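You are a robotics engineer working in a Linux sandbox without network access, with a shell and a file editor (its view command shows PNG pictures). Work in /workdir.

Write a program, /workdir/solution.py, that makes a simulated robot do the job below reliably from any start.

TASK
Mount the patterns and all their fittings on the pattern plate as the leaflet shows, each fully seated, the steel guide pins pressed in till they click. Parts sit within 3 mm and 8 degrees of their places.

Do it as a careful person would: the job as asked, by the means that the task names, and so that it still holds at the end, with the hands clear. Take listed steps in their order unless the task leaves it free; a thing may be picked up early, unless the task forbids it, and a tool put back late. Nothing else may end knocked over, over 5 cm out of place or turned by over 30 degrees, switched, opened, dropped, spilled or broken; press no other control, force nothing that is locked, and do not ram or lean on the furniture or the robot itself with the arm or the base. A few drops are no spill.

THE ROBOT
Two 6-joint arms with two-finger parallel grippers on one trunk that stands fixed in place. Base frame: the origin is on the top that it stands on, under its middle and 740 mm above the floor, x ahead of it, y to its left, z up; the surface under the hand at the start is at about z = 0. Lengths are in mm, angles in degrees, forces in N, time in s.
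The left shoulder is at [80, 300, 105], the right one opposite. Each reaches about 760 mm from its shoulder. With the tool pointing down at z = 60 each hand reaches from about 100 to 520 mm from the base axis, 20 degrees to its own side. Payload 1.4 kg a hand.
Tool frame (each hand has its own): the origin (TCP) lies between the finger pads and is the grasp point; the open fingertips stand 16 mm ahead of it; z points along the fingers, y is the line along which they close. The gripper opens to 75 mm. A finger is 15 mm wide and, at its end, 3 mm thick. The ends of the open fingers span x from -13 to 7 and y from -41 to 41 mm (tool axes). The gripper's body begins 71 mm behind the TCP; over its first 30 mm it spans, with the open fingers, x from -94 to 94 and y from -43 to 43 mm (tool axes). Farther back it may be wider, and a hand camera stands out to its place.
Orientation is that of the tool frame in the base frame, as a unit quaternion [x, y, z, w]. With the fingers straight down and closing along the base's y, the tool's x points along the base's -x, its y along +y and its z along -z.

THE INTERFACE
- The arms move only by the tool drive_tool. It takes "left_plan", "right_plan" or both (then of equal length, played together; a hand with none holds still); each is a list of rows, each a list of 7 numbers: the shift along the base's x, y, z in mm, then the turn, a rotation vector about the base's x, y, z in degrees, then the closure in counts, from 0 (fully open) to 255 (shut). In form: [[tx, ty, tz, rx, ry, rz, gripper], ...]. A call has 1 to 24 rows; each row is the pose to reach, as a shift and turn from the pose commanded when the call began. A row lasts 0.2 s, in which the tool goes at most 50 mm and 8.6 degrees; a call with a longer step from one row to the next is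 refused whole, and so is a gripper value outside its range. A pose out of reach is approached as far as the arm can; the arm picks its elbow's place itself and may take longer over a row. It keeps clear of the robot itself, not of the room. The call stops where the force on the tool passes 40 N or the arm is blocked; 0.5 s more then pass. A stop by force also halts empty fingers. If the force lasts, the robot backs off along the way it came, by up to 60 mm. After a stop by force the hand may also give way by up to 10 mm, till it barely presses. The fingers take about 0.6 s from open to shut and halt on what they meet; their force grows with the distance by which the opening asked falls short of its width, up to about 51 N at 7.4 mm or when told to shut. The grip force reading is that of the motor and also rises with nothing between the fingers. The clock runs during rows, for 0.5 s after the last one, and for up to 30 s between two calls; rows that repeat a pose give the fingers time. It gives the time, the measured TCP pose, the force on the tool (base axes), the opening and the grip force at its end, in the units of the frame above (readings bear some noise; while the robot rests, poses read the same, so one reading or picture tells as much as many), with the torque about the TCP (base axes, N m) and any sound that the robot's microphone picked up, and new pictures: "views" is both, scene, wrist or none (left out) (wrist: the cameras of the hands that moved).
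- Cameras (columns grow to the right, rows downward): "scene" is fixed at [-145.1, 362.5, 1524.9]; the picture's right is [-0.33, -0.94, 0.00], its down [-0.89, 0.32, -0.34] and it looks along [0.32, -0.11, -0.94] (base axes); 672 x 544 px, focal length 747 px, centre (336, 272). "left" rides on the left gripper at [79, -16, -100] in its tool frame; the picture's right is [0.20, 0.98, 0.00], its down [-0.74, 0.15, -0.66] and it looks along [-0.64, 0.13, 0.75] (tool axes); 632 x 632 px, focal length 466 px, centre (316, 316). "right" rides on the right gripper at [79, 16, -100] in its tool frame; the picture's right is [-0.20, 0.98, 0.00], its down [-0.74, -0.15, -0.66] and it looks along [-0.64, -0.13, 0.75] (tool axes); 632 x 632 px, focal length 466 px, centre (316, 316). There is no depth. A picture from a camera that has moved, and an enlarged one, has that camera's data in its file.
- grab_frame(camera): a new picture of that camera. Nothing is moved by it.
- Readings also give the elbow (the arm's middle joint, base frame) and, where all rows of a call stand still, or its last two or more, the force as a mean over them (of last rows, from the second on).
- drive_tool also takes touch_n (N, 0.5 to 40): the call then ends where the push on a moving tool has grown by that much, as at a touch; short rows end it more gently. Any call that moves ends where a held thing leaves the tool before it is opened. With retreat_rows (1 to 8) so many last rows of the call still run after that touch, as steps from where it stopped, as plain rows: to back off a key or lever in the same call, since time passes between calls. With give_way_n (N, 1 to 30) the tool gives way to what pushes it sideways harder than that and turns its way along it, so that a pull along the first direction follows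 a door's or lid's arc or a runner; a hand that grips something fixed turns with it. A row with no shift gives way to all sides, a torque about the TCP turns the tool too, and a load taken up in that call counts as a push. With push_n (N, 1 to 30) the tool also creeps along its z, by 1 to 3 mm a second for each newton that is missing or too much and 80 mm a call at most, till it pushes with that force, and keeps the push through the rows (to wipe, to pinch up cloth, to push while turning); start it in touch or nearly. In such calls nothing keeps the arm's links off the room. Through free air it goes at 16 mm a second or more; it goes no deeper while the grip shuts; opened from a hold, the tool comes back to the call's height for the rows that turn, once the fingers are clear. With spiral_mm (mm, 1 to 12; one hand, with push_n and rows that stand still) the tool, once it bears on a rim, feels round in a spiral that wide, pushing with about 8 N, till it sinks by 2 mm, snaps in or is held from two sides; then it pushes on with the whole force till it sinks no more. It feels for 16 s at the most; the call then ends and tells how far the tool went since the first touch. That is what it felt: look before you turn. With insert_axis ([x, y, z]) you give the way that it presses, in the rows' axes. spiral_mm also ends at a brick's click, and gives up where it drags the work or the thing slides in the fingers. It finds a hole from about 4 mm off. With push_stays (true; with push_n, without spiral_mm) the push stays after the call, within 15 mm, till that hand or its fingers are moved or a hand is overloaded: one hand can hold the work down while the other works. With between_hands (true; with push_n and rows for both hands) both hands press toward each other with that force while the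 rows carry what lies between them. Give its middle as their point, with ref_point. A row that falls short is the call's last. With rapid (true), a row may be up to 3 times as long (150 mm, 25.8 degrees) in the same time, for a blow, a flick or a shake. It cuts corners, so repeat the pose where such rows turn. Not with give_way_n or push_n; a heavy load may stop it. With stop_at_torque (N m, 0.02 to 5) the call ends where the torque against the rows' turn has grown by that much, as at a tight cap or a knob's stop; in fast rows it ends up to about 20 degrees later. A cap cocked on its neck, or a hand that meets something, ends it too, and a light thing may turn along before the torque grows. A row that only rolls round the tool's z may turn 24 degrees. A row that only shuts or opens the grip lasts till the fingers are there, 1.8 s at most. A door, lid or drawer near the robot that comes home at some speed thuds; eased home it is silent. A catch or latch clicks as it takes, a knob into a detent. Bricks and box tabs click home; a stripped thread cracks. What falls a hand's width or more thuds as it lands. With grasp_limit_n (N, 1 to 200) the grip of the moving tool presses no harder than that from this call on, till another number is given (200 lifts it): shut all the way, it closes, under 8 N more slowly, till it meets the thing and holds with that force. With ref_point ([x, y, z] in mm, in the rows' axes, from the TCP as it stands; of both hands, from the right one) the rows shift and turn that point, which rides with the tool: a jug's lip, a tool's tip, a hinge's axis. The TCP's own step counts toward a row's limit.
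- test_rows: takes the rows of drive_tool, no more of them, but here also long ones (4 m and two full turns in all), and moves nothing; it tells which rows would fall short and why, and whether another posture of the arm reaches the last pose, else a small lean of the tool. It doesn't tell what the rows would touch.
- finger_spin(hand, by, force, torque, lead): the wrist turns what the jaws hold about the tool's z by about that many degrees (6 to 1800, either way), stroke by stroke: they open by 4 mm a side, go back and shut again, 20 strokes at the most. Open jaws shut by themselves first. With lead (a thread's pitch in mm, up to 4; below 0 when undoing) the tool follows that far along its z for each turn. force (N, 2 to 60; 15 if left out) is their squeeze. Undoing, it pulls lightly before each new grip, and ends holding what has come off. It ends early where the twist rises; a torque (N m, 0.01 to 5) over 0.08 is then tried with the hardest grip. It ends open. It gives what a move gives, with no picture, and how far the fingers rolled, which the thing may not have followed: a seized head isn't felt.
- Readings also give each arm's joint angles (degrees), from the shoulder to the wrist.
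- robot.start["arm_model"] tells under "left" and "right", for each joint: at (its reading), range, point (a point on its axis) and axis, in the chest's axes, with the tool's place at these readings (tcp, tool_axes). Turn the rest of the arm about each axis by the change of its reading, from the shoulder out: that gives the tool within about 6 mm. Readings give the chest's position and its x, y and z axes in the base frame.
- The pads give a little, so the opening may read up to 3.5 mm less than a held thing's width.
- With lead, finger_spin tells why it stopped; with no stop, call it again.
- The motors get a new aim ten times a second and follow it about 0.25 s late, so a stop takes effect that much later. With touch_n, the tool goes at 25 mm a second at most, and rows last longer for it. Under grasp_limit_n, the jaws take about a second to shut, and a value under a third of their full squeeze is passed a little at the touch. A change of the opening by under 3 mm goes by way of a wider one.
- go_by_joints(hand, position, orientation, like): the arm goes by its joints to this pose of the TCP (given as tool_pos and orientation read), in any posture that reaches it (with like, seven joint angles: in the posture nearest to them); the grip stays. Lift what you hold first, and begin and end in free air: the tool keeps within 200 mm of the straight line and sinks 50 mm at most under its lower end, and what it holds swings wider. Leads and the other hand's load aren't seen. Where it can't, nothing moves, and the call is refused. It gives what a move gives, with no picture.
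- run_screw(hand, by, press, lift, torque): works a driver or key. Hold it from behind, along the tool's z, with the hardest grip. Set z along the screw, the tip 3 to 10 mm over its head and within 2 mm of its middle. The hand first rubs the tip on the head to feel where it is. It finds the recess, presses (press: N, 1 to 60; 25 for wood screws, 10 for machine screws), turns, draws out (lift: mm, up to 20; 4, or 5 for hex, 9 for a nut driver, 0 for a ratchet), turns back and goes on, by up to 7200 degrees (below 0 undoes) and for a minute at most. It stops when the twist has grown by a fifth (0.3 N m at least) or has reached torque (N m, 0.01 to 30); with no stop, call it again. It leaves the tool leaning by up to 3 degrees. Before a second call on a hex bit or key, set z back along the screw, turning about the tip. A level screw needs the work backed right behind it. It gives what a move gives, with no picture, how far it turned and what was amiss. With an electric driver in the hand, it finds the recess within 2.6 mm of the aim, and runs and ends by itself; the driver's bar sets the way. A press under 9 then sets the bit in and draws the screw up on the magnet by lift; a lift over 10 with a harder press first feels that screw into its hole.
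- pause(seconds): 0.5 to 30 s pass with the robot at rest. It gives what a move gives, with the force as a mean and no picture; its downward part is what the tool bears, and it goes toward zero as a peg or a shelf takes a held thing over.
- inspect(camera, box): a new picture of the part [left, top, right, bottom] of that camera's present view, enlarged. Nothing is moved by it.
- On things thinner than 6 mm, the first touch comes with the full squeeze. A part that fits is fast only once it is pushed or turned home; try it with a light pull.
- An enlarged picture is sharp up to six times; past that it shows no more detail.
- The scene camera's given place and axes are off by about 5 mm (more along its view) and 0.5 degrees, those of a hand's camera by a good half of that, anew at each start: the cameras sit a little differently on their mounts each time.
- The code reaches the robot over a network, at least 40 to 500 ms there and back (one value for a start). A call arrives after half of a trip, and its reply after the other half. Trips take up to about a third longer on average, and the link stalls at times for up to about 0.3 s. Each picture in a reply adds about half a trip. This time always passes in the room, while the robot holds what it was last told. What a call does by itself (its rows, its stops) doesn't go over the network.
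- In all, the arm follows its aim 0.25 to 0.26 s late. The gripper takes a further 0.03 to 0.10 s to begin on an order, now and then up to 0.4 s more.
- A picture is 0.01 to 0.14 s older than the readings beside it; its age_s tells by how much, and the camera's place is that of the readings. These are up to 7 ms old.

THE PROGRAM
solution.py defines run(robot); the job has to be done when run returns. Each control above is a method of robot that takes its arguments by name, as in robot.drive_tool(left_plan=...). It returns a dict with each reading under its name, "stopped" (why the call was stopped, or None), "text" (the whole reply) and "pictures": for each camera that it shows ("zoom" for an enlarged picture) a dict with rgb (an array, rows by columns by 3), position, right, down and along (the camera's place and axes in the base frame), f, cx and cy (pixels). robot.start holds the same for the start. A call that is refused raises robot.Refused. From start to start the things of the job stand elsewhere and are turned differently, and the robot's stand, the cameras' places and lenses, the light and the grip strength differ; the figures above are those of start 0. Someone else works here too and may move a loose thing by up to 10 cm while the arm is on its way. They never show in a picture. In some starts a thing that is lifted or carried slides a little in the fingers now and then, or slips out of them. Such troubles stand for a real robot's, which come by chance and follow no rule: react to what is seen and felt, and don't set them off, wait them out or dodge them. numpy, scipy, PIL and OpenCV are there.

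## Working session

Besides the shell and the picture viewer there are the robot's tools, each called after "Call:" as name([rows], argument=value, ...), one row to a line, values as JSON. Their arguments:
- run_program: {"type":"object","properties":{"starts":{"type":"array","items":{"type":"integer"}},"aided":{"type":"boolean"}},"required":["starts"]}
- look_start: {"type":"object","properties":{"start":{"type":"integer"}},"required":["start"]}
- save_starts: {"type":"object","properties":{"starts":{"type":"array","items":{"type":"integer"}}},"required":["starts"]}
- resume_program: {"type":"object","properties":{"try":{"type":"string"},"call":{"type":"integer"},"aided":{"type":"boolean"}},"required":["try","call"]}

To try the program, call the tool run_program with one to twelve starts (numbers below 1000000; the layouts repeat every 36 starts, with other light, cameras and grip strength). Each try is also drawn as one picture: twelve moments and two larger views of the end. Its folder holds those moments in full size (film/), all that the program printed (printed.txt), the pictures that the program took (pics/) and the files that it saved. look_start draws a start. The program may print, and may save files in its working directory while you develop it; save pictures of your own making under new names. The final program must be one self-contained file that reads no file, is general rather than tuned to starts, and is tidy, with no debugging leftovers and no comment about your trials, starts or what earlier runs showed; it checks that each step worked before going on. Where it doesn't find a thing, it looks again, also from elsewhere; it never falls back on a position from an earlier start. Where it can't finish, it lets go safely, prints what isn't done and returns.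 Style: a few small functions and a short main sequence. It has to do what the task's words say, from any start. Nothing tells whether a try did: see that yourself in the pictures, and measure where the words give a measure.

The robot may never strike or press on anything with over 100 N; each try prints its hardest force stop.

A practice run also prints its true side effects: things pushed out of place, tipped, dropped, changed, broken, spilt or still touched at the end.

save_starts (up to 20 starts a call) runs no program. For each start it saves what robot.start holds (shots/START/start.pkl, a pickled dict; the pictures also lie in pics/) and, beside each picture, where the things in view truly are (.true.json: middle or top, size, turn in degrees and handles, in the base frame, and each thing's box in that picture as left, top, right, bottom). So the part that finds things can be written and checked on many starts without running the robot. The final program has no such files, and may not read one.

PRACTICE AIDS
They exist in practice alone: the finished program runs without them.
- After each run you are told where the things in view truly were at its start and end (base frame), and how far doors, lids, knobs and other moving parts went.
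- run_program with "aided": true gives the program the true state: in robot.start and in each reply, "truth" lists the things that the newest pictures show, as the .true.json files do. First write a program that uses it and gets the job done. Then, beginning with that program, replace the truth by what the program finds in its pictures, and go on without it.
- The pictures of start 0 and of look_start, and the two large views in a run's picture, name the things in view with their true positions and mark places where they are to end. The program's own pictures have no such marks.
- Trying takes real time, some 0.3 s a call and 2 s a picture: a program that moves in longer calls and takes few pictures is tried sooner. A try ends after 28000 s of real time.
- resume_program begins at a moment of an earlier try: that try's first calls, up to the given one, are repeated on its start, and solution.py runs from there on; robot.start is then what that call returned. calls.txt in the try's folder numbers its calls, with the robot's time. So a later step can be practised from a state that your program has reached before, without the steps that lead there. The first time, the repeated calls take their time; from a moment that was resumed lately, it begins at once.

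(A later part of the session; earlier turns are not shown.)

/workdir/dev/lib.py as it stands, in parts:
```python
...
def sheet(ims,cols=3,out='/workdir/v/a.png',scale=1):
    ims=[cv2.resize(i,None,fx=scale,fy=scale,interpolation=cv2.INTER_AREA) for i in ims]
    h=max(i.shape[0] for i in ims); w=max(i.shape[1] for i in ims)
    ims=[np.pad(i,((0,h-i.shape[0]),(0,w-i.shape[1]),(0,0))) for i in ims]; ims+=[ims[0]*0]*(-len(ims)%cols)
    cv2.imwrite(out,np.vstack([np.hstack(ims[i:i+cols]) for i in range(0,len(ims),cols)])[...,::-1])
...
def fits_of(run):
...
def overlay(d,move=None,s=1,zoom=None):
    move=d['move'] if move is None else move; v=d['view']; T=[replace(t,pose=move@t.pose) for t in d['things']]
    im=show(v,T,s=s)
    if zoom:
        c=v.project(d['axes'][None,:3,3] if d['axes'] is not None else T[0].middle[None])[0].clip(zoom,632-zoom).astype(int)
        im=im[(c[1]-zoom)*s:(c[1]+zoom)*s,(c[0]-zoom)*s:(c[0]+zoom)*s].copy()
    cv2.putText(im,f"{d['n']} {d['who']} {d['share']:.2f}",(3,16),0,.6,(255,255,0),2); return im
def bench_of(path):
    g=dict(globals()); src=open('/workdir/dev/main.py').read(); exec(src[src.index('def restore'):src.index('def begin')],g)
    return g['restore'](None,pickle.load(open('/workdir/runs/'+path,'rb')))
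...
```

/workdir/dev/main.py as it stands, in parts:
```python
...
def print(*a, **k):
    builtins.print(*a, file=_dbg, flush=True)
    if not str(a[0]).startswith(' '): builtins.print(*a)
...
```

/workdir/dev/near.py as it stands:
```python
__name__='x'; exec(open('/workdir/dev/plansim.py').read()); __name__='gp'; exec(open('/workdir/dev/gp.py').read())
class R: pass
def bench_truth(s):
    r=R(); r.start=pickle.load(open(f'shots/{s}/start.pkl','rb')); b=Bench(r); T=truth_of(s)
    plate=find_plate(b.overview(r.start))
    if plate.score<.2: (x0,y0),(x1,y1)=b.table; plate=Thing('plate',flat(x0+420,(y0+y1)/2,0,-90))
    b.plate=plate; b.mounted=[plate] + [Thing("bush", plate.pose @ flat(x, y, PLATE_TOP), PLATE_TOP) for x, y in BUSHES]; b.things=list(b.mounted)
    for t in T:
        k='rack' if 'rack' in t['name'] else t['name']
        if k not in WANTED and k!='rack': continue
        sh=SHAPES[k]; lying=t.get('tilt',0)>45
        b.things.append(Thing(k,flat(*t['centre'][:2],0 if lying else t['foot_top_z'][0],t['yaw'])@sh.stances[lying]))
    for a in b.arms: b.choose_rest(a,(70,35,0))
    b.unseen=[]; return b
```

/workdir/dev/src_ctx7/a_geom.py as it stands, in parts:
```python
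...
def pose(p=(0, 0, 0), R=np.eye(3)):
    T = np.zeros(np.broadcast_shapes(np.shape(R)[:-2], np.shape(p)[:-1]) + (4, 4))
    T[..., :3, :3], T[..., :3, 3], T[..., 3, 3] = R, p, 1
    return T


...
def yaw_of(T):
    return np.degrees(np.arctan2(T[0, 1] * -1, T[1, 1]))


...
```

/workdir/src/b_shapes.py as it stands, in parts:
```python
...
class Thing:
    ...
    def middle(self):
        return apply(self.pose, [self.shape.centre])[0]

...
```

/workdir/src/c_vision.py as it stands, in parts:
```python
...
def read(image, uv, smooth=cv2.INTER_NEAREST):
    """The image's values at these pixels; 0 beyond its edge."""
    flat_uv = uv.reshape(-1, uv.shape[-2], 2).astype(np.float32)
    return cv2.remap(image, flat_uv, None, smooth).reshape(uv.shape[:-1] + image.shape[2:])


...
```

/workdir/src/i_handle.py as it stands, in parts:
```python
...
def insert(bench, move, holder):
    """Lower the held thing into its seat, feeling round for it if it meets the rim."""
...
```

```bash
cd /workdir; for s in 9 10 14 15 16 20 21 23; do echo == $s; awk '/^  [a-z]/{on=($1=="runner")} on' runs/039_start$s/dbg.txt | grep "^  runner\|dip\|lay \|draw\|peck\|check\|FAIL" | cut -c1-130 | head -24; done
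```

```text
== 9
  runner bar [223. 578.  11.] up 1.0 left c2.2 w18.0 tilt 10 pad [ 6.  0. 13.] final True [342.  28.] call 103 q [ 58.  15. 109.  
      dip [ 0.4  0.6  4.1  0.1  0.1 -0.3]
      lay [-0.5  0.1  0.5  0.1 -0.2 -0.1]
     draw [ 1.  -1.1  1.4 -0.4  1.1 -0. ]
   peck 128 6 (0, 0) [0. 0. 0.] [0. 0. 0.] [-0.1  0.3  0.3  0.1  0.1  0.1] [-1.4, 1.4, 1.6]
   check 134 runner bar [ 1.  -0.  -0.4  0.4 -0.7 -0.2] 1.9 120 2
   check 136 runner bar [ 0.5  0.1  0.4  0.8 -0.1 -0.4] 0.8 102 7
  runner bar [485. 618.  12.] up 1.0 left c4.2 w18.0 tilt -20 pad [ 6.  0. 14.] final True [339. 216.] call 138 q [  46.   57.   5
FAILURE 155 runner bar it slipped out of the fingers
  runner bar [398. 266.  31.] up 1.0 left c0.0 w18.0 tilt 0 pad [ 6.  0. 12.] final True [339. 216.] call 165 q [-8. 25. 93. 60. -
      dip [ 1.1 -1.8  7.5 -0.4 -0.2 -0.2]
      lay [-1.4 -0.9  5.6 -0.5 -0.1 -0. ]
     draw [ 3.2 -0.4  2.2 -0.2  0.8 -0.1]
   peck 188 6 (0, 0) [0. 0. 0.] [0. 0. 0.] [ 0.   1.5  1.7  0.3 -0.2  0.2] [-1.4, 0.4, 1.7]
   check 194 runner bar [ 0.3  0.3  0.2  0.7 -0.  -0.1] 0.4 128 1
== 10
  runner bar [107. 627.  11.] up 1.0 left c1.9 w18.0 tilt -20 pad [ 6.  0. 14.] final True [352. 128.] call 101 q [ 98.  20. 110. 
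      dip [-0.2  0.6  3.5 -0.1 -0.   0.1]
      lay [-0.1  2.2  2.6  0.5 -0.9  0.2]
     draw [ 8.   1.1  2.9  0.1 -0.9  0.2]
   peck 124 6 (0, 0) [0. 0. 0.] [0. 0. 0.] [ 1.1 -2.8  2.4 -1.2 -0.3 -0.3] [-0.1, -0.8, -0.2]
   check 130 runner bar [ 3.4 -0.4  0.6 -0.   0.   0.3] 2.7 143 1
   check 132 runner bar [ 4.3  0.   2.9 -0.2 -3.9  0.9] 9.7 111 6
   check 134 runner bar [ 4.2  0.6  2.9  0.9 -3.   0.6] 7.6 104 3
   check 136 runner bar [ 4.   0.3  2.2 -0.3 -0.5  1. ] 3.2 115 1
FAILURE 136 runner bar it does not sit in its seat
  runner bar [352. 124.  31.] up 1.0 left c2.0 w18.0 tilt 0 pad [ 6.  0. 12.] final True [352. 128.] call 144 q [-37.  24.  94.  6
      dip [ 0.3 -0.6  5.4  0.  -0.2 -0.1]
      lay [ 0.1 -0.1  2.1  0.1  0.   0.1]
     draw [ 1.9 -0.8  3.6 -0.1  1.2  0. ]
   peck 167 6 (0, 0) [0. 0. 0.] [0. 0. 0.] [ 0.3  0.3  2.  -0.  -0.2  0.1] [2.0, -2.8, 0.7]
   check 173 runner bar [ 0.2  0.1  0.3  0.4 -0.4  0.2] 1.2 119 3
  runner bar [606. 684.  11.] up 1.0 left c28.4 w18.0 tilt 45 pad [-34.   0.  15.] final False [248. 644.] call 176 q [39. 59. 48.
FAILURE 192 runner bar it slipped out of the fingers
  runner bar [452. 706.  11.] up 1.0 left c7.3 w18.0 tilt 30 pad [-8.  0. 15.] final True [352. 316.] call 225 q [50. 57. 46. 56. 
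      dip [ 1.6 -0.9  9.9 -0.4 -0.8 -0.1]
      lay [-2.5 -2.4  6.4 -0.7  0.4 -0.3]
     draw [ 4.5 -4.2  6.3 -1.1  0.4 -0.3]
   peck 249 6 (0, 0) [0. 0. 0.] [0. 0. 0.] [ 2.5  2.5  6.6  0.1 -1.1  0.3] [-0.1, 0.8, 4.4]
      dip [-1.4  0.5  4.3 -0.   0.2  0.1]
== 14
  runner bar [407. 491.  11.] up 1.0 left c2.1 w18.0 tilt 0 pad [ 6.  0. 12.] final True [350.  37.] call 104 q [ 34.  36.  81.  6
      dip [-0.2  2.   9.8  0.2 -0.3 -0. ]
      lay [-2.8 -0.4  6.6  0.6  0.4  0. ]
     draw [-2.3 -0.4  4.6  0.   1.9  0.2]
   peck 128 6 (0, 0) [0. 0. 0.] [0. 0. 0.] [-0.9  2.7  5.8  0.6 -0.4 -0.1] [-1.3, 0.4, 3.2]
      dip [ 0.1  1.7  9.5  0.1 -0.6  0.2]
      lay [-2.7 -0.1  6.4  0.4  0.4  0.1]
     draw [-1.3 -1.   4.6  0.1  1.7 -0. ]
   peck 136 6 (1.2, 0) [0. 0. 0.] [0. 0. 0.] [-0.2  2.5  5.4  0.5 -0.4 -0.1] [0.3, -0.7, 3.6]
      dip [ 1.   1.9  9.3  0.1 -0.5  0.1]
      lay [-2.8  1.2  6.1  0.7  0.3  0.1]
     draw [-1.2  0.2  4.6  0.2  1.5  0.1]
   peck 145 6 (-1.2, 0) [0. 0. 0.] [0. 0. 0.] [ 0.2  2.5  5.6  0.6 -0.6  0. ] [0.2, -0.7, 2.6]
      dip [ 0.3  0.9  8.9  0.2 -0.6  0.1]
      lay [-2.4  0.4  5.9  0.5  0.2 -0.4]
     draw [ 0.1  0.3  4.1  0.3  1.5 -0.1]
   peck 153 6 (0, 0) [0. 0. 0.] [0. 0. 0.] [-0.   1.   5.6  0.2 -0.8 -0.3] [-0.4, 0.6, 2.6]
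      dip [ 0.1  1.4  8.9  0.1 -0.4  0.2]
      lay [-3.1  0.2  5.3  0.3  0.2 -0.3]
     draw [-0.5 -0.7  3.8 -0.   1.5  0.2]
   peck 162 6 (2.5, 0) [0. 0. 0.] [0. 0. 0.] [-0.1  2.1  4.9  0.4 -0.5 -0.1] [-1.0, -0.9, 3.7]
      dip [-0.2  1.6  8.7 -0.  -0.5 -0. ]
      lay [-2.6  0.2  5.4  0.2  0.1  0. ]
     draw [ 0.7  0.   3.9  0.3  1.3 -0.1]
== 15
  runner bar [337. 471.  11.] up 1.0 left c2.0 w18.0 tilt 0 pad [ 6.  0. 12.] final True [344. 122.] call 101 q [32. 26. 96. 57.  
      dip [ 0.9  1.6  7.9  0.3 -0.5 -0.1]
      lay [-3.2  1.2  4.4  0.3  0.4 -0.1]
     draw [4.9 0.9 3.9 0.2 0.1 0.2]
   peck 126 6 (0, 0) [0. 0. 0.] [0. 0. 0.] [ 1.1 -3.6  3.8 -1.  -0.6 -0. ] [-0.5, -1.0, 2.4]
      dip [-0.1  1.1  8.3  0.2 -0.4 -0. ]
      lay [-2.7 -0.2  4.6  0.4  0.6  0.1]
     draw [3.1 0.2 4.1 0.6 0.9 0.4]
   peck 134 6 (1.2, 0) [0. 0. 0.] [0. 0. 0.] [-0.5  1.8  4.6  0.3 -0.6 -0. ] [-0.7, 0.5, 2.6]
      dip [ 0.9  1.1  7.6  0.1 -0.4 -0.1]
      lay [-1.4  0.2  5.1  0.4  0.1  0.1]
     draw [ 4.1  0.2  4.5  0.3  0.4 -0. ]
   peck 143 6 (-1.2, 0) [0. 0. 0.] [0. 0. 0.] [ 0.9 -3.4  4.3 -1.  -0.8 -0. ] [1.4, -1.6, 3.1]
      dip [ 1.3  0.7  8.1  0.1 -0.7 -0.3]
      lay [-2.3  1.6  4.8  0.6  0.4 -0.3]
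     draw [ 3.8  1.6  4.3  0.7  0.7 -0.3]
   peck 151 6 (0, 0) [0. 0. 0.] [0. 0. 0.] [ 0.9 -2.8  4.  -0.5 -0.7 -0. ] [-0.8, -0.1, 3.3]
      dip [-0.3  1.8  8.   0.4 -0.4 -0.2]
      lay [-3.   0.1  4.5  0.2  0.4 -0.1]
     draw [ 3.6 -0.4  3.8  0.1  0.6  0.1]
   peck 160 6 (2.5, 0) [0. 0. 0.] [0. 0. 0.] [-0.1 -2.   3.7 -0.6 -0.5 -0.3] [-0.6, 0.8, 2.2]
      dip [ 0.   1.8  8.5  0.4 -0.7 -0.2]
      lay [-2.9  0.2  5.5  0.6  0.3  0.1]
     draw [ 2.3 -0.4  4.8  0.5  0.9  0.1]
== 16
  runner bar [605. 582.  11.] up 1.0 left c15.9 w34.0 tilt 30 pad [54.  0. 15.] final False [332. 529.] call 107 q [32. 57. 46. 48
  runner bar [332. 529.  11.] up 1.0 left c2.0 w18.0 tilt 0 pad [ 6.  0. 12.] final True [351. 128.] call 135 q [ 47.  20. 104.  5
      dip [-0.6  0.   5.3 -0.   0.1 -0.1]
      lay [-0.3 -1.   7.2  0.  -0.6 -0. ]
     draw [ 5.5  0.9  7.8  0.5 -0.3  0.1]
   peck 160 6 (0, 0) [0. 0. 0.] [0. 0. 0.] [ 1.9 -2.6  7.1 -0.8 -1.2 -0. ] [-0.3, -0.4, 3.6]
      dip [-0.4 -0.3  4.4 -0.1  0.1 -0.1]
      lay [-0.5 -1.2  0.5 -0.2 -0.3 -0.1]
     draw [ 0.7 -1.9  2.3 -0.5  1.3  0.2]
   peck 169 6 (1.2, 0) [0. 0. 0.] [0. 0. 0.] [-0.8  0.5  0.4 -0.2  0.3 -0. ] [-0.9, -0.2, 0.8]
   check 175 runner bar [ 0.5  0.2  0.3  0.7 -0.6 -0.1] 1.7 123 1
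   check 177 runner bar [ 1.2  0.6 -1.1  0.6 -1.3 -0.4] 3.3 108 5
   check 179 runner bar [ 0.9  0.5 -0.   0.9 -0.5 -0.5] 1.4 122 5
   check 181 runner bar [ 0.7  0.4  0.1  0.6 -0.3 -0.5] 1.1 99 2
  runner bar [154. 619.  12.] up 1.0 left c0.5 w18.0 tilt -10 pad [ 6.  0. 13.] final True [348. 317.] call 183 q [ 62.  13. 116. 
      dip [-0.4  0.6  4.3  0.  -0.1 -0.1]
      lay [ 0.1  0.4  0.1  0.1 -0.1  0. ]
     draw [1.9 1.1 1.  0.3 0.7 0. ]
   peck 206 6 (0, 0) [0. 0. 0.] [0. 0. 0.] [-1.   0.9 -0.3  0.3  0.3  0. ] [0.5, 0.3, -0.9]
   check 212 runner bar [ 0.1  0.   0.2 -0.5 -0.4 -0.1] 1.1 124 4
== 20
  runner bar [ 31. 498.  11.] up 1.0 left c2.1 w18.0 tilt 0 pad [ 6.  0. 12.] final True [257.  28.] call 177 q [ 85.  -7. 135.  5
      dip [-0.3 -0.8  3.8 -0.1  0.2  0.2]
      lay [ 1.7  0.4  5.   0.2 -1.  -0. ]
     draw [ 7.9  0.9  5.8  0.1 -0.6  0.2]
   peck 203 6 (0, 0) [0. 0. 0.] [0. 0. 0.] [ 1.  -6.3  4.  -2.  -0.2 -0.1] [0.0, 0.5, 3.2]
      dip [-0.4  0.3  3.1  0.1  0.  -0. ]
      lay [ 0.4  0.4  4.9  0.1 -0.8 -0.2]
     draw [ 6.4  0.4  6.   0.3 -0.1 -0. ]
   peck 211 6 (1.2, 0) [0. 0. 0.] [0. 0. 0.] [ 0.8 -4.9  4.  -1.8 -0.   0. ] [0.3, 0.1, 2.6]
      dip [ 0.6 -0.1  4.1  0.  -0.   0. ]
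      lay [ 0.4 -0.5  1.1 -0.1 -0.3 -0. ]
     draw [ 1.2 -1.2  1.9 -0.   1.   0.2]
   peck 219 6 (-1.2, 0) [0. 0. 0.] [0. 0. 0.] [-0.5 -1.2  0.9 -0.5  0.2 -0. ] [-1.0, -0.8, 1.8]
   check 225 runner bar [ 0.8 -0.2 -0.2  0.4 -0.7  0.1] 1.7 122 3
   check 227 runner bar [ 1.  -0.7 -0.8 -0.2 -1.1  0.4] 2.9 125 6
   check 229 runner bar [ 0.  -0.5  0.9 -0.4 -0.4  0.2] 1.4 102 3
   check 231 runner bar [ 0.5 -0.5  0.2  0.1 -0.5  0.3] 1.2 88 6
  runner bar [373. 587.  12.] up 1.0 left c0.2 w18.0 tilt 0 pad [ 6.  0. 12.] final True [255. 216.] call 234 q [ 47.  38.  77.  6
      dip [ 0.8 -0.2  7.  -0.2 -0.3 -0. ]
      lay [-1.3 -1.7  5.4 -0.9 -0.3 -0.1]
     draw [ 3.1 -0.4  2.  -0.3  1.   0.1]
   peck 258 6 (0, 0) [0. 0. 0.] [0. 0. 0.] [-0.4  1.1 -0.2  0.6 -0.1 -0. ] [1.7, 0.1, 2.3]
   check 264 runner bar [-0.4  0.4  0.1  0.1 -0.   0. ] 0.2 118 3
== 21
  runner bar [318. 372.  11.] up 1.0 left c8.2 w34.0 tilt 40 pad [54.  0. 15.] final True [ 345. -170.] call 105 q [ 20.  -6. 137.
      dip [ 0.7 -0.5  3.9 -0.1 -0.1  0.1]
      lay [ 0.4  0.3  4.1  0.1 -0.4 -0. ]
     draw [ 1.  -0.5  4.3  0.1  0.7  0.3]
   peck 130 6 (0, 0) [0. 0. 0.] [0. 0. 0.] [ 1.6  0.6  3.8 -0.3 -0.1  0.3] [-3.5, 6.9, 0.0]
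      dip [-0.9 -0.8  4.1 -0.   0.1  0. ]
      lay [-1.  -0.3  4.6 -0.  -0.5  0.3]
     draw [-0.4 -0.7  5.  -0.3  1.3  0.3]
   peck 139 6 (1.2, 0) [0. 0. 0.] [0. 0. 0.] [-0.4  0.4  4.3 -0.1 -0.   0.1] [1.0, -1.7, 3.5]
      dip [ 0.7  1.1  3.2  0.3  0.1 -0.1]
      lay [ 1.4 -0.2  3.2 -0.  -0.8 -0.2]
     draw [ 9.9  0.9  3.8  0.  -0.6 -0.2]
   peck 148 6 (-1.2, 0) [0. 0. 0.] [0. 0. 0.] [-0.6 -2.5  3.4 -0.7  0.2 -0.2] [-1.2, 0.8, 0.1]
      dip [-0.6 -0.2  4.3  0.  -0.   0.2]
      lay [ 0.8 -0.9  4.4  0.1 -0.2  0. ]
     draw [ 1.4 -1.2  4.5  0.   0.9  0.1]
   peck 157 6 (0, 0) [0. 0. 0.] [0. 0. 0.] [-1.3 -0.7  3.9 -0.3 -0.1 -0.1] [-1.2, 2.5, 1.0]
      dip [ 0.3 -0.4  5.6 -0.3 -0.1 -0. ]
      lay [ 4.4  1.2  5.9  0.6 -1.6 -0.3]
     draw [12.   0.6  5.8  0.7 -1.7 -0.2]
   peck 166 6 (2.5, 0) [0. 0. 0.] [0. 0. 0.] [ 0.3 -7.8  7.  -2.2 -0.6 -0.2] [-1.1, 2.5, 1.0]
      dip [-0.5 -0.4  4.8 -0.  -0.  -0. ]
      lay [ 1.5  0.6  4.4  0.  -0.7 -0. ]
     draw [ 9.4  0.1  4.9 -0.1 -0.6 -0.2]
== 23
  runner bar [339. 661.  11.] up 1.0 left c0.9 w18.0 tilt -10 pad [ 6.  0. 13.] final True [352. 228.] call 99 q [ 45.  38.  80.  
      dip [ 2.1  0.8  9.8 -0.  -0.7  0.3]
      lay [-1.   2.3  6.4  0.6 -0.   0.2]
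     draw [4.3 2.7 5.9 0.5 0.3 0.3]
   peck 125 6 (0, 0) [0. 0. 0.] [0. 0. 0.] [ 1.7 -2.2  6.4 -0.1 -0.4 -0.2] [0.1, -0.8, 5.1]
      dip [ 0.7 -0.   9.3  0.  -0.6  0.3]
      lay [-1.4  0.9  5.8  0.4  0.2  0.2]
     draw [ 4.2 -0.6  0.4  0.1  0.5  0.3]
   peck 133 6 (1.2, 0) [0. 0. 0.] [0. 0. 0.] [ 0.1 -1.4  0.5 -0.4  0.3  0.1] [0.1, -1.1, 1.2]
   check 139 runner bar [ 0.  -0.2  0.4 -0.1 -0.   0.2] 0.4 133 6
FAILURE 142 runner bar no hand can take it
FAILURE 150 runner bar no hand can take it
FAILURE 158 runner bar no hand can take it
```

```bash
cd /workdir; sed -n '/^  runner bar \[407/,/^  sprue base/p' runs/039_start14/dbg.txt | grep -v "settle" | cut -c1-150 | head -110
```

```text
  runner bar [407. 491.  11.] up 1.0 left c2.1 w18.0 tilt 0 pad [ 6.  0. 12.] final True [350.  37.] call 104 q [ 34.  36.  81.  61.   3. -53.]
    take [-0.2  7.8 -4.   0.   0.2  0.3] 0.82 [0. 0. 0. 0. 0. 0.]
    grip 17.2 18.0 [ 0.7  0.8  0.3  0.3 -0.1  0.2] [0.6, 1.0, 0.9]
    held [ 1.9  1.  -4.5  1.4  3.2 -0.2] 103 10
    held [-0.7  1.2 -2.4  1.4  4.6 -0.3] 101 9
    plate [ 1.7 -1.1  1.2 -0.5 -0.2 -0.1] 1.0 227 [0.1 0.1 0.1 0.1 0.1 0. ]
    held [ 2.   1.2 -3.8  1.4  4.  -0.3] 110 4
    plate [ 1.9 -0.9  0.9 -0.5 -0.1  0. ] 0.99 200 [0.1 0.1 0.1 0.1 0.1 0. ]
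      dip [-0.2  2.   9.8  0.2 -0.3 -0. ]
      lay [-2.8 -0.4  6.6  0.6  0.4  0. ]
     draw [-2.3 -0.4  4.6  0.   1.9  0.2]
   peck 128 6 (0, 0) [0. 0. 0.] [0. 0. 0.] [-0.9  2.7  5.8  0.6 -0.4 -0.1] [-1.3, 0.4, 3.2]
    held [ 2.1  1.1 -4.5  1.7  3.1 -0.3] 104 10
    plate [ 2.  -0.9  0.8 -0.5 -0.2  0. ] 0.99 209 [0.1 0.1 0.1 0.1 0.1 0. ]
      dip [ 0.1  1.7  9.5  0.1 -0.6  0.2]
      lay [-2.7 -0.1  6.4  0.4  0.4  0.1]
     draw [-1.3 -1.   4.6  0.1  1.7 -0. ]
   peck 136 6 (1.2, 0) [0. 0. 0.] [0. 0. 0.] [-0.2  2.5  5.4  0.5 -0.4 -0.1] [0.3, -0.7, 3.6]
    held [ 2.2  1.  -4.5  1.4  3.2 -0.3] 101 13
    plate [ 2.  -1.   0.8 -0.5 -0.2  0. ] 1.0 206 [0.1 0.1 0.1 0.1 0.1 0. ]
      dip [ 1.   1.9  9.3  0.1 -0.5  0.1]
      lay [-2.8  1.2  6.1  0.7  0.3  0.1]
     draw [-1.2  0.2  4.6  0.2  1.5  0.1]
   peck 145 6 (-1.2, 0) [0. 0. 0.] [0. 0. 0.] [ 0.2  2.5  5.6  0.6 -0.6  0. ] [0.2, -0.7, 2.6]
    held [ 2.6  0.9 -6.3  1.3  1.4 -0.2] 105 9
    plate [ 1.8 -0.7  0.7 -0.4 -0.2  0. ] 1.0 210 [0.1 0.1 0.1 0.1 0.1 0. ]
      dip [ 0.3  0.9  8.9  0.2 -0.6  0.1]
      lay [-2.4  0.4  5.9  0.5  0.2 -0.4]
     draw [ 0.1  0.3  4.1  0.3  1.5 -0.1]
   peck 153 6 (0, 0) [0. 0. 0.] [0. 0. 0.] [-0.   1.   5.6  0.2 -0.8 -0.3] [-0.4, 0.6, 2.6]
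    held [ 1.3  2.   0.3 -0.3  0.8  0.9] 53 9
    plate [ 2.1 -0.8  0.9 -0.5 -0.2  0. ] 1.0 202 [0.1 0.1 0.1 0.1 0.1 0. ]
      dip [ 0.1  1.4  8.9  0.1 -0.4  0.2]
      lay [-3.1  0.2  5.3  0.3  0.2 -0.3]
     draw [-0.5 -0.7  3.8 -0.   1.5  0.2]
   peck 162 6 (2.5, 0) [0. 0. 0.] [0. 0. 0.] [-0.1  2.1  4.9  0.4 -0.5 -0.1] [-1.0, -0.9, 3.7]
    held [ 0.5  2.6 -0.6 -0.2  2.5 -0.7] 59 4
    plate [ 2.2 -0.7  1.  -0.5 -0.2  0. ] 1.0 205 [0.1 0.1 0.1 0.1 0.1 0. ]
      dip [-0.2  1.6  8.7 -0.  -0.5 -0. ]
      lay [-2.6  0.2  5.4  0.2  0.1  0. ]
     draw [ 0.7  0.   3.9  0.3  1.3 -0.1]
   peck 170 6 (-2.5, 0) [0. 0. 0.] [0. 0. 0.] [ 0.2  1.   5.1  0.1 -0.5 -0. ] [-2.1, 0.7, 2.2]
    held [ 0.8  2.5 -0.5 -0.   1.9 -0.4] 59 3
    plate [ 2.1 -0.8  0.9 -0.5 -0.2  0. ] 1.0 205 [0.1 0.1 0.1 0.1 0.1 0. ]
      dip [ 0.8  1.6  8.3  0.  -0.6  0. ]
      lay [-2.7  0.7  4.8  0.7  0.4 -0.2]
     draw [1.1 0.1 3.9 0.4 1.1 0.2]
   peck 178 6 (0, 1.2) [0. 0. 0.] [0. 0. 0.] [ 0.5  0.7  4.5  0.3 -0.6 -0.3] [0.3, 0.5, 3.9]
    held [ 1.6  0.9 -3.8  0.8  4.6 -0.5] 105 8
    plate [ 2.1 -0.4  0.7 -0.5 -0.1  0.1] 1.0 199 [0.1 0.1 0.1 0.1 0.1 0. ]
      dip [ 0.8  1.7 10.3  0.2 -0.4  0.1]
      lay [-2.4  0.6  6.9  0.8  0.2 -0.1]
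     draw [-1.2  0.1  5.1  0.3  1.5  0. ]
   peck 186 6 (0, -1.2) [0. 0. 0.] [0. 0. 0.] [ 0.2  2.8  6.3  0.6 -0.6 -0.1] [-0.2, 0.7, 2.6]
    held [ 1.8  1.1 -4.   1.4  4.6 -0.6] 111 3
    plate [ 2.4 -0.5  0.7 -0.5 -0.2  0.1] 1.0 205 [0.1 0.1 0.1 0.1 0.1 0. ]
      dip [ 0.4  2.2 11.   0.1 -0.6  0.1]
      lay [-2.1 -0.3  7.1  0.5  0.2 -0.2]
     draw [-2.1 -0.   5.6  0.7  1.6  0.1]
   peck 194 6 (3.8, 0) [0. 0. 0.] [0. 0. 0.] [ 0.3  3.   6.5  0.6 -0.7  0.1] [-1.4, 0.4, 3.6]
    held [ 0.8  0.9 -4.1  0.8  5.2 -0.5] 109 4
    plate [ 2.  -1.1  0.7 -0.5 -0.1  0.1] 1.0 216 [0.1 0.1 0.1 0.1 0.1 0. ]
      dip [ 1.4  1.5 10.2  0.2 -0.8  0.1]
      lay [-2.7  1.8  7.3  0.9  0.   0.1]
     draw [-1.5  1.   5.4  0.8  1.6  0.2]
   peck 202 6 (-3.8, 0) [0. 0. 0.] [0. 0. 0.] [ 1.1  2.9  6.2  0.5 -0.9 -0. ] [0.4, 0.0, 3.8]
FAILURE 203 runner bar it does not go into its seat
    held [ 0.6  1.  -6.2  1.6  1.1 -0.3] 111 0
      down 0 [-0.5 -0.4  0.8  0.2 -0.1 -0.1] [-0.8, -0.2, -0.6]
      down -4 [-1.8 -1.1 -0.4 -0.3  0.3 -0. ] [-0.5, 0.1, 1.0]
  runner bar [358. 412.  12.] up 1.0 left c2.6 w18.0 tilt 10 pad [ 6.  0. 13.] final True [350.  37.] call 215 q [ 21.  14. 111.  43.   1.  -7.]
    take [-8.3 -5.4  1.2  0.7 -0.1 -0.2] 0.86 [0. 0. 0. 0. 0. 0.]
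    grip 17.0 18.0 [-0.3 -0.2  0.  -0.1  0.1 -0. ] [0.8, 0.1, -0.6]
    held [-0.4  0.9 -1.2 -0.1  0.   0.1] 109 0
    held [-0.3  0.9 -1.2  0.  -0.   0.1] 109 0
    plate [ 1.1 -1.6  0.5 -0.6 -0.1 -0.1] 1.0 247 [0.1 0.1 0.1 0.1 0.1 0. ]
    held [-0.4  0.9 -1.1 -0.1 -0.   0.1] 108 0
    plate [ 2.3 -0.8  0.4 -0.5 -0.1  0.1] 1.0 188 [0.1 0.1 0.1 0.1 0.1 0. ]
      dip [ 0.3 -1.1  4.8 -0.3 -0.2  0.2]
      lay [ 0.5  0.   2.1  0.4 -0.4  0.1]
     draw [ 3.1 -1.3  2.4 -0.2  0.7  0.2]
   peck 238 6 (0, 0) [0. 0. 0.] [0. 0. 0.] [-0.1 -1.2  1.5 -0.3 -0.3  0.1] [-0.7, -0.1, 1.8]
    plate [ 2.1 -0.1  0.9 -0.5 -0.1  0.2] 0.96 134 [0.1 0.1 0.1 0.1 0.1 0.1]
   check 244 runner bar [ 0.5 -0.  -0.3  0.4 -0.7  0. ] 1.9 122 3
    plate [ 1.3  1.   1.2 -0.3  0.   0.3] 0.88 225 [0.1 0.1 0.1 0.1 0.1 0. ]
   check 246 runner bar [ 1.2 -0.4 -0.6 -0.1 -0.5  0.3] 1.3 149 9
    plate [ 0.6 -0.6  0.2 -0.3 -0.2 -0.1] 1.0 251 [0.1 0.1 0.2 0.1 0.1 0.1]
   check 248 runner bar [-0.2  0.1  1.1  0.2 -0.3 -0.1] 1.5 87 15
    plate [ 2.   0.8  0.5 -0.3 -0.2  0.2] 0.99 272 [0.1 0.1 0.2 0.1 0.1 0.1]
   check 250 runner bar [ 0.3  0.1  0.   0.5 -0.4 -0.1] 1.1 94 6
  runner bar [240. 523.  12.] up 1.0 left c0.0 w18.0 tilt 0 pad [ 6.  0. 12.] final True [345. 225.] call 252 q [ 44.  10. 118.  50.   3.  74.]
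    take [-0.1  0.   0.9  0.  -0.6  0. ] 0.98 [0.8 1.8 0.  0.  0.  0. ]
    grip 17.2 18.0 [ 0.2  0.4  0.7  0.1 -0.2  0.1] [0.0, -0.3, -0.1]
    held [-0.3  1.4 -1.7  0.7  0.5 -0. ] 140 0
    held [-0.2  1.4 -1.9  0.5  0.8 -0.1] 138 0
    plate [ 1.8 -0.9 -0.3 -0.1 -0.1 -0.1] 0.99 153 [0.1 0.1 0.1 0.1 0.1 0.1]
    held [-0.2  1.3 -2.   0.3  0.7 -0.1] 139 0
    plate [ 2.1 -0.5 -0.  -0.1 -0.1  0. ] 0.91 139 [0.1 0.1 0.1 0.1 0.1 0.1]
      dip [ 0.5 -0.1  4.3 -0.1  0.   0.1]
      lay [-0.7 -0.3  1.1 -0.3  0.   0.1]
     draw [ 0.4 -0.4  2.6  0.2  1.4 -0.1]
   peck 275 6 (0, 0) [0. 0. 0.] [0. 0. 0.] [ 0.5 -0.7  0.9 -0.1 -0.1 -0.1] [0.6, -0.6, 2.7]
    plate [ 1.7  0.3  0.  -0.1 -0.1  0.1] 0.96 272 [0.1 0.1 0.1 0.1 0.1 0. ]
   check 281 runner bar [ 0.3 -0.   0.   0.5  0.  -0.1] 0.3 129 0
  sprue base [520. 160.  13.] up 1.0 left c0.8 w46.0 tilt 0 pad [ 0.  0. 12.] final True [348. 131.] call 284 q [-23.  52.  52.  73.   3.  85.]
```

```bash
cd /workdir; cat dev/fits.py dev/pics.py; python3 dev/fits.py 039_start14 "[121,124,131]" 1
```

```text
exec(open('/workdir/dev/lib.py').read())
# fits.py RUN "[calls]" [scale] [zoom]
ns=eval(sys.argv[2]); sc=float(sys.argv[3]) if len(sys.argv)>3 else .75; zoom=int(sys.argv[4]) if len(sys.argv)>4 else None
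ims=[overlay(d,s=2 if sc>1 else 1,zoom=zoom) for d in fits_of(sys.argv[1]) if d['n'] in ns]
sc=sc/2 if sc>1 else sc
sheet(ims,max(1,min(len(ims),int(1500//(ims[0].shape[1]*sc)))),scale=sc)
exec(open('/workdir/dev/lib.py').read())
run=sys.argv[1]; ns=eval(sys.argv[2]); sc=float(sys.argv[3]) if len(sys.argv)>3 else .5
crop=eval(sys.argv[4]) if len(sys.argv)>4 else (0,0,672,544)
ims=[]
for n,name,kw,rep in load(run):
    if n in ns:
        for k,p in rep['pictures'].items():
            im=(255*(pic(p)['rgb']/255)**.75).astype(np.uint8)[crop[1]:crop[3],crop[0]:crop[2]]
            im=cv2.resize(im,None,fx=sc,fy=sc,interpolation=cv2.INTER_AREA); cv2.putText(im,f'{n} {k}',(3,14),0,.5,(0,255,255),1); ims.append(im)
sheet(ims,max(1,min(len(ims),1500//ims[0].shape[1])))
```

```bash
cd /workdir; python3 - <<'EOF'
exec(open('/workdir/dev/lib.py').read())
D=[d for d in fits_of('039_start14') if d['n']<226]
print([(d['n'],d['who']) for d in D][:14], [(d['n'],d['who']) for d in D][-12:])
sel=[d for d in D if d['who']=='approach'][:1]+[d for d in D if d['who']=='sight_held'][:4:2]+[d for d in D if d['who']=='approach'][1:2]+[d for d in D if d['who']=='sight_held'][-1:]
sheet([overlay(d) for d in sel],3,scale=.8)
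EOF
```

```text
[(109, 'approach'), (117, 'sight_held'), (120, 'sight_held'), (120, 'sight_assembly'), (123, 'sight_held'), (123, 'sight_assembly'), (131, 'sight_held'), (131, 'sight_assembly'), (139, 'sight_held'), (139, 'sight_assembly'), (148, 'sight_held'), (148, 'sight_assembly'), (156, 'sight_held'), (156, 'sight_assembly')] [(165, 'sight_held'), (165, 'sight_assembly'), (173, 'sight_held'), (173, 'sight_assembly'), (181, 'sight_held'), (181, 'sight_assembly'), (189, 'sight_held'), (189, 'sight_assembly'), (197, 'sight_held'), (197, 'sight_assembly'), (206, 'sight_held'), (219, 'approach')]
```

View /workdir/v/a.png

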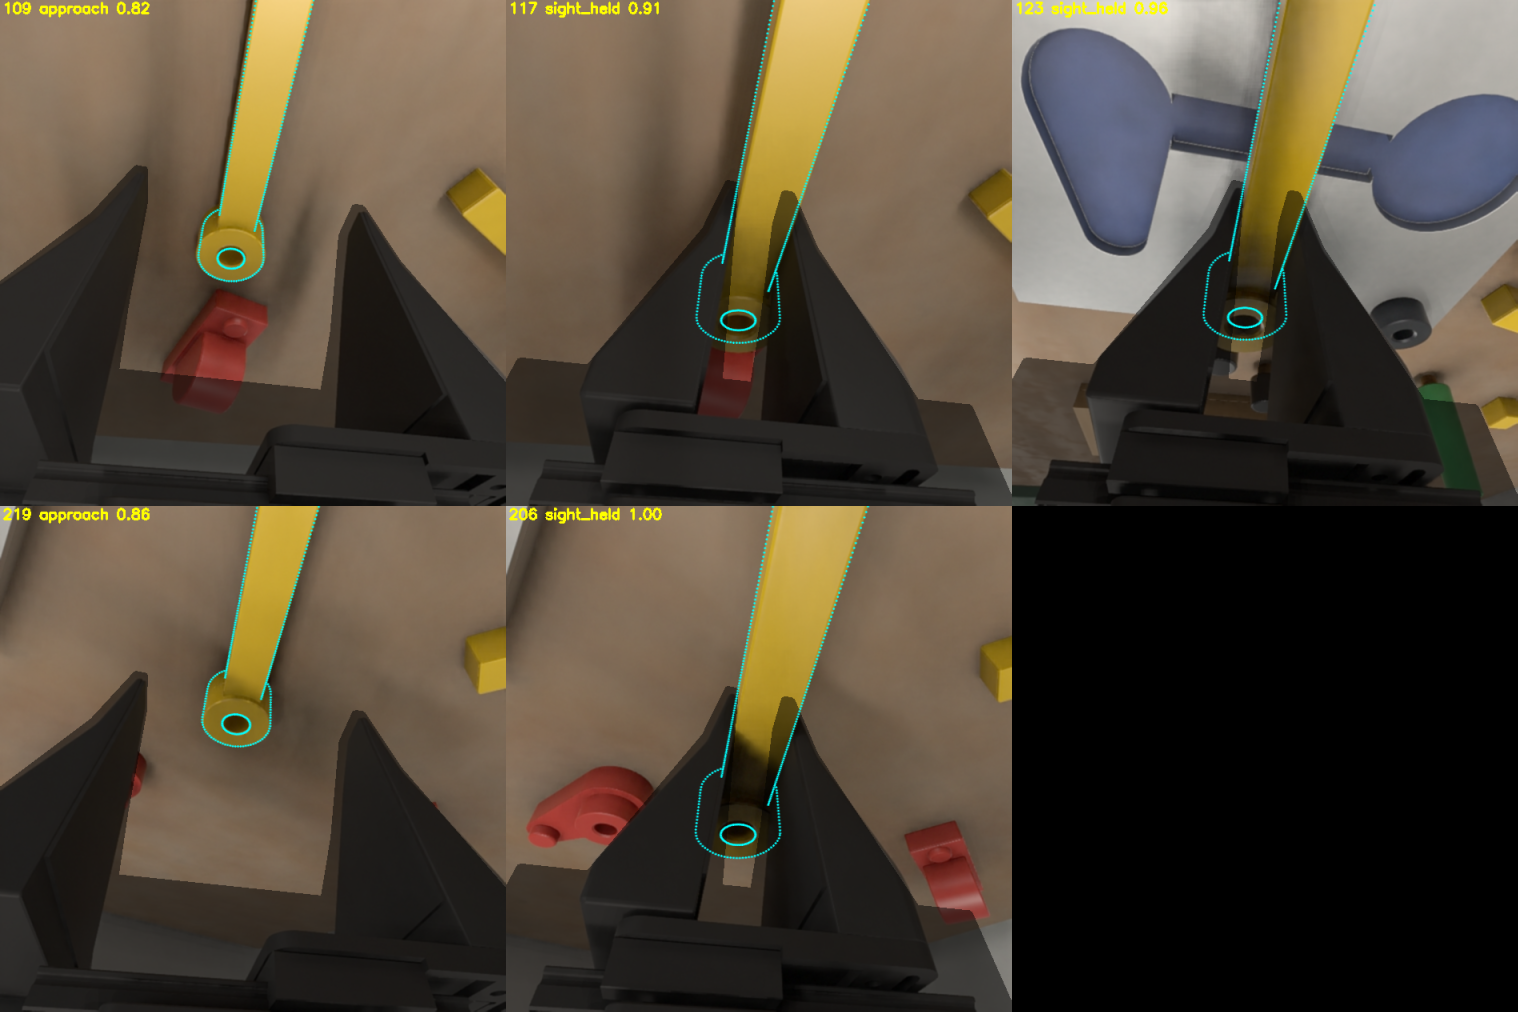

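```bash
cd /workdir; cat > dev/stats.py <<'EOF'
import re,glob,sys,numpy as np,collections
np.set_printoptions(precision=1,suppress=True,linewidth=200)
def vec(s): return [np.array(x.replace(',',' ').split(),float) for x in re.findall(r'\[([-\d\. ,e]+)\]',s)]
def moves(pat):
    for f in sorted(glob.glob(f'/workdir/runs/{pat}/dbg.txt')):
        cur=None
        for l in open(f):
            m=re.match(r'  ([a-z]+ [a-z]+) \[.* up (\S+) (\w+) c(\S+) w(\S+) tilt (\S+) .* final (\w+) .* call (\d+)',l)
            if m:
                if cur: yield cur
                cur=dict(run=f.split('/')[-2],kind=m[1],up=float(m[2]),arm=m[3],cost=float(m[4]),w=float(m[5]),tilt=float(m[6]),final=m[7]=='True',call=int(m[8]),pos=vec(l)[0],pad=vec(l)[1],q=vec(l)[-1],L=collections.defaultdict(list))
            elif cur and l.split(): cur['L'][l.split()[0]].append(l.strip())
        if cur: yield cur
if __name__=='__main__':
    R=collections.defaultdict(list)
    for m in list(moves('039*'))+list(moves('032*')):
        L=m['L']
        if L['take'] and len(L['held'])>1 and m['up']>.9:
            t=vec(L['take'][0])[0]; h=vec(L['held'][1])[0]; n=int(L['held'][1].split()[-2])
            R[m['kind']].append([t[2],h[2],h[0],h[1],n,len(L['peck']),np.hypot(*t[:2])])
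    for k,r in R.items():
        r=np.array(r); print(f'{k:16}',len(r),'take z',r[:,0].mean().round(1),r[:,0].std().round(1),'held z',r[:,1].mean().round(1),r[:,1].std().round(1),'slope',np.polyfit(r[:,0],r[:,1],1).round(2),'z had we kept the level',(r[:,1]-r[:,0]).std().round(1),'held x',r[:,2].mean().round(1),r[:,2].std().round(1),'pecks',np.bincount(r[:,5].astype(int)))
EOF
python3 dev/stats.py
python3 - <<'EOF'
import sys; sys.path.insert(0,'/workdir/dev')
from stats import *
for m in list(moves('039*'))+list(moves('032*')):
    L=m['L']
    if m['kind']=='runner bar' and m['final'] and L['peck']:
        print(m['run'],m['call'],m['w'],m['tilt'],m['pad'][0],'take',vec(L['take'][0])[0][:3],L['take'][0].split(']')[1].split()[0],L['held'][2][5:],'pecks',len(L['peck']),'dip',vec(L['dip'][0])[0][2] if L['dip'] else '')
EOF
```

```text
runner bar       38 take z 1.8 2.1 held z -0.5 1.2 slope [ 0.3 -1. ] z had we kept the level 1.9 held x -0.2 1.4 pecks [ 6 19  5  4  0  0  0  1  0  1  2]
sprue base       13 take z 2.5 0.9 held z -0.2 1.0 slope [-0.3  0.6] z had we kept the level 1.5 held x -0.1 1.0 pecks [ 0 10  1  2]
flange pattern   13 take z 0.5 1.2 held z -0.4 0.5 slope [-0.1 -0.4] z had we kept the level 1.4 held x 0.2 1.2 pecks [ 0 12  1]
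wheel pattern    13 take z 0.9 2.5 held z -1.2 2.0 slope [ 0.5 -1.7] z had we kept the level 1.9 held x 0.2 0.9 pecks [ 0 10  2  1]
bearing pattern  13 take z 2.5 1.8 held z -0.4 0.6 slope [ 0.2 -0.8] z had we kept the level 1.6 held x 0.1 1.0 pecks [1 8 3 1]
lever pattern    13 take z 2.5 1.8 held z -0.4 0.8 slope [-0.  -0.4] z had we kept the level 2.0 held x -0.2 0.7 pecks [ 0 13]
gate block       93 take z -0.2 1.2 held z -0.1 0.9 slope [ 0.1 -0.1] z had we kept the level 1.4 held x -0.8 0.9 pecks [45 33  7  3  0  2  0  0  0  0  3]
core print       30 take z 0.8 2.5 held z -1.3 1.0 slope [ 0.1 -1.4] z had we kept the level 2.4 held x -0.2 1.0 pecks [ 0 27  2  0  0  0  0  0  0  0  1]
sprue pin        9 take z 1.0 1.6 held z -0.6 1.0 slope [-0.1 -0.4] z had we kept the level 2.1 held x 0.1 1.0 pecks [0 8 1]
riser pin        19 take z 1.2 1.4 held z -1.2 0.5 slope [-0.  -1.2] z had we kept the level 1.5 held x -0.2 0.4 pecks [ 0 19]
guide pin        24 take z 0.3 1.9 held z -0.6 1.3 slope [ 0.3 -0.8] z had we kept the level 1.7 held x -0.4 0.8 pecks [ 3 20  0  1]
039_start10 101 18.0 -20.0 6.0 take [ 0.6 -0.6 -3.2] 0.65 [-1.7  1.3 -2.1 -0.5  1.7  0.1] 116 3 pecks 1 dip 3.5
039_start10 144 18.0 0.0 6.0 take [1.  0.1 1.6] 0.75 [ 0.7  0.2  1.4 -1.1 -3.   0.8] 110 0 pecks 1 dip 5.4
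039_start10 225 18.0 30.0 -8.0 take [-0.  -0.   3.5] 0.94 [ 0.3  1.2 -1.9 -0.2  0.4 -0.2] 98 0 pecks 2 dip 9.9
039_start14 104 18.0 0.0 6.0 take [-0.2  7.8 -4. ] 0.82 [ 2.   1.2 -3.8  1.4  4.  -0.3] 110 4 pecks 10 dip 9.8
039_start14 215 18.0 10.0 6.0 take [-8.3 -5.4  1.2] 0.86 [-0.4  0.9 -1.1 -0.1 -0.   0.1] 108 0 pecks 1 dip 4.8
039_start14 252 18.0 0.0 6.0 take [-0.1  0.   0.9] 0.98 [-0.2  1.3 -2.   0.3  0.7 -0.1] 139 0 pecks 1 dip 4.3
039_start15 101 18.0 0.0 6.0 take [ 4.3  0.6 -1.6] 0.74 [-1.8  1.1  1.7 -0.4 -2.3  0.3] 60 0 pecks 9 dip 7.9
039_start15 205 18.0 0.0 6.0 take [-0.1  0.   1.2] 0.79 [-0.3  0.9  0.4  0.4  1.3 -0.2] 144 2 pecks 1 dip 4.0
039_start16 135 18.0 0.0 6.0 take [3.  1.1 0.7] 0.93 [ 1.6 -0.1 -2.3 -0.6 -0.8  0.4] 109 0 pecks 2 dip 5.3
039_start16 183 18.0 -10.0 6.0 take [ 0.  -0.1  1.2] 0.95 [-1.  -0.5  0.   0.5  1.6 -0. ] 146 2 pecks 1 dip 4.3
039_start20 177 18.0 0.0 6.0 take [0.  1.9 0.6] 0.97 [-0.2 -0.8 -1.1  0.6  0.2  0.1] 106 0 pecks 3 dip 3.8
039_start20 234 18.0 0.0 6.0 take [ 0.3 -0.3  3.4] 0.81 [ 1.4 -1.2  0.1  0.9  0.9 -0. ] 152 0 pecks 1 dip 7.0
039_start21 105 34.0 40.0 54.0 take [0.6 3.  3.1] 0.89 [ 2.2 -0.4  0.7 -0.2 -3.6  0.2] 156 23 pecks 10 dip 3.9
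039_start21 223 18.0 30.0 -8.0 take [ 4.6 -2.4  0.7] 0.94 [-0.   1.1 -1.4 -0.3  0.3 -0.4] 96 0 pecks 1 dip 5.2
039_start21 339 18.0 30.0 6.0 take [-0.1  0.   2.7] 1.0 [-0.   0.4 -0.1 -0.2 -0.6  0.5] 137 0 pecks 3 dip 7.9
039_start23 99 18.0 -10.0 6.0 take [-0.   0.1  0.8] 0.92 [-1.1  0.9 -1.1 -1.   0.1 -0.1] 141 1 pecks 2 dip 9.8
039_start9 103 18.0 10.0 6.0 take [ 2.1 -1.5  3.4] 0.95 [-0.3 -0.2 -0.9  0.  -0.7  0. ] 110 0 pecks 1 dip 4.1
039_start9 165 18.0 0.0 6.0 take [ 3.4 -0.4 -0.6] 1.0 [ 3.2 -0.2 -2.3  0.   0.3 -0.5] 151 0 pecks 1 dip 7.5
032_start1 209 18.0 0.0 6.0 take [-0.  -0.1  0.2] 0.74 [-0.2  0.   0.6 -0.5  1.1  0.1] 153 2 pecks 1 dip 
032_start1 241 18.0 0.0 6.0 take [-0.7  0.5 -3.2] 0.88 [-1.6 -0.7 -3.7  0.7  0.4 -0.3] 145 2 pecks 3 dip 
032_start10 100 18.0 -20.0 6.0 take [-0.9  0.3  1.9] 0.62 [-2.   0.8  1.   0.7 -0.8  0.2] 120 0 pecks 7 dip 
032_start10 199 18.0 -10.0 6.0 take [-0.  -0.   1.9] 0.72 [-2.2  1.   0.7  0.6  0.1  0.2] 130 2 pecks 2 dip 
032_start2 100 34.0 10.0 54.0 take [ 0.7 -2.1  4.3] 0.89 [ 0.7  0.7 -0.2 -0.3 -3.  -1.8] 238 11 pecks 1 dip 
032_start2 134 18.0 0.0 6.0 take [-0.1 -0.3  3.2] 0.99 [ 0.1  0.8  2.5  0.5 -0.2 -0.2] 143 3 pecks 1 dip 
032_start3 101 18.0 -10.0 6.0 take [0.  0.5 2.1] 0.78 [-0.6 -0.2  4.4 -0.4 -2.7  0.2] 126 13 pecks 1 dip 
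032_start3 132 18.0 20.0 -8.0 take [ 5.  -3.   2.9] 0.87 [ 0.6  0.3 -1.8 -0.7 -0.4  0.1] 118 1 pecks 1 dip 
032_start4 105 18.0 0.0 -8.0 take [ 0.5 -0.8  1.9] 1.0 [-0.2  0.3  0.3  0.8  0.1 -0.2] 122 0 pecks 1 dip 
032_start4 136 34.0 30.0 54.0 take [ 0.1 -1.8  4.9] 0.84 [ 1.8  0.1 -2.4 -0.  -0.6  0.1] 36 0 pecks 2 dip 
032_start5 133 18.0 0.0 6.0 take [-0.   0.2  1. ] 0.95 [ 0.1  0.2 -1.5  0.9  1.4 -0.4] 111 0 pecks 3 dip 
032_start5 176 18.0 0.0 6.0 take [-0.  0.  2.] 0.92 [ 0.5 -0.6 -0.4  0.1  1.5 -0.1] 148 2 pecks 1 dip 
032_start7 153 18.0 0.0 6.0 take [-0.2  0.   2.2] 0.92 [-0.6  1.7 -0.2  0.6  1.3 -0.1] 144 5 pecks 1 dip 
032_start7 216 18.0 -10.0 6.0 take [0.4 0.2 2.9] 0.65 [ 0.6  0.7  0.7  0.6 -0.4  0.4] 150 1 pecks 1 dip 
```

```bash
cd /workdir; ls runs/039_start23 runs/039_start20 | tr '\n' ' '; cat dev/plansnap.py dev/plan24.py; python3 - <<'EOF'
exec(open('/workdir/dev/lib.py').read())
b=bench_of('039_start23/snap_139.pkl')
print(b.table, b.leaflet.pose[:3,3], [a.errors for a in b.arms])
for t in b.things: print(t.kind,t.middle.round(),round(yaw_of(t.pose)),round(t.score,2))
EOF
```

```text
runs/039_start20: calls.txt dbg.txt film film.png fits.pkl log.pkl pics printed.txt snap_1049.pkl snap_1293.pkl snap_1337.pkl snap_1366.pkl snap_1619.pkl snap_167.pkl snap_1716.pkl snap_231.pkl snap_2335.pkl snap_264.pkl snap_298.pkl snap_379.pkl snap_412.pkl snap_471.pkl snap_555.pkl snap_589.pkl snap_650.pkl snap_696.pkl snap_750.pkl snap_917.pkl solution.py  runs/039_start23: calls.txt dbg.txt film film.png fits.pkl log.pkl pics printed.txt snap_1081.pkl snap_1172.pkl snap_139.pkl snap_158.pkl snap_237.pkl snap_266.pkl snap_313.pkl snap_342.pkl snap_387.pkl snap_421.pkl snap_453.pkl snap_576.pkl snap_622.pkl snap_676.pkl snap_732.pkl snap_776.pkl snap_834.pkl snap_862.pkl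 snap_895.pkl snap_933.pkl snap_953.pkl snap_97.pkl snap_973.pkl solution.py exec(open('/workdir/dev/near.py').read())
for snap in sys.argv[1:]:
    b=bench_of(snap); print('==',snap)
    for t in b.loose():
        if t.kind=='core print': t.pose=flat(*t.middle[:2],t.corners[:,2].min())
    b.things=[t for t in b.things if t.kind in ('plate','bush','rack') or t not in b.mounted]; b.mounted=b.mounted[:3]
    simulate(b)
__name__='x'; exec(open('/workdir/dev/plansim.py').read())
class R: pass
for s in map(int,sys.argv[1:]):
    r=R(); r.start=pickle.load(open(f'shots/{s}/start.pkl','rb')); b=Bench(r); T=truth_of(s)
    plate=find_plate(b.overview(r.start))
    if plate.score<.2: (x0,y0),(x1,y1)=b.table; plate=Thing('plate',flat(x0+420,(y0+y1)/2,0,-90))
    b.plate=plate; b.mounted=[plate] + [Thing("bush", plate.pose @ flat(x, y, PLATE_TOP), PLATE_TOP) for x, y in BUSHES]; b.things=list(b.mounted)
    for t in T:
        k='rack' if 'rack' in t['name'] else t['name']
        if k not in WANTED and k!='rack': continue
        sh=SHAPES[k]; lying=t.get('tilt',0)>45
        b.things.append(Thing(k,flat(*t['centre'][:2],0 if lying else t['foot_top_z'][0],t['yaw'])@sh.stances[lying]))
    print('==',s,plate.pose[:2,3],round(plate.score,2)); simulate(b)
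[[ -70 -350]
 [ 820 1000]] [621.88 272.44   0.  ] [array([-1.42, -0.02, -0.58, -0.13, -0.86, -0.57, -0.  ,  0.28,  0.35, -1.65, -0.65,  4.69, -1.49, -0.21, -0.97,  0.02, -0.05,  0.16]), array([ 1.42,  0.04,  3.96, -0.36, -0.99, -0.36, -0.  ,  0.64,  0.76,  0.48,  0.77,  3.94, -0.66, -2.63, -1.91, -0.09,  0.  ,  0.12])]
plate [352. 322.  10.] -90 0.48
bush [434. 159.  27.] -90 0
bush [270. 486.  27.] -90 0
rack [368. -66.  10.] 178 8.87
riser pin [403.  58.  31.] 0 0.94
core print [183.  88.  16.] 0 0.94
core print [115.   5.  16.] 1 0.93
core print [204.  -9.  16.] 1 0.93
riser pin [ 499. -163.   31.] -2 0.92
sprue base [ 631. -154.   13.] 0 0.92
runner bar [352. 228.  25.] -90 0.91
flange pattern [222. 606.  17.] 39 0.91
lever pattern [490. 640.  16.] -120 0.91
bearing pattern [232. 761.  25.] 52 0.87
sprue pin [ 35. 124.  41.] 1 0.87
guide pin [233. 106.  32.] 0 0.85
runner bar [635. 598.  11.] 87 0.85
gate block [515. 127.   9.] 131 0.84
gate block [295. 100.   9.] 164 0.84
gate block [211. 152.   9.] 33 0.81
guide pin [450.  38.  32.] -2 0.79
gate block [527. -59.   9.] 0 0.78
wheel pattern [183. 484.  16.] 1 0.77
```

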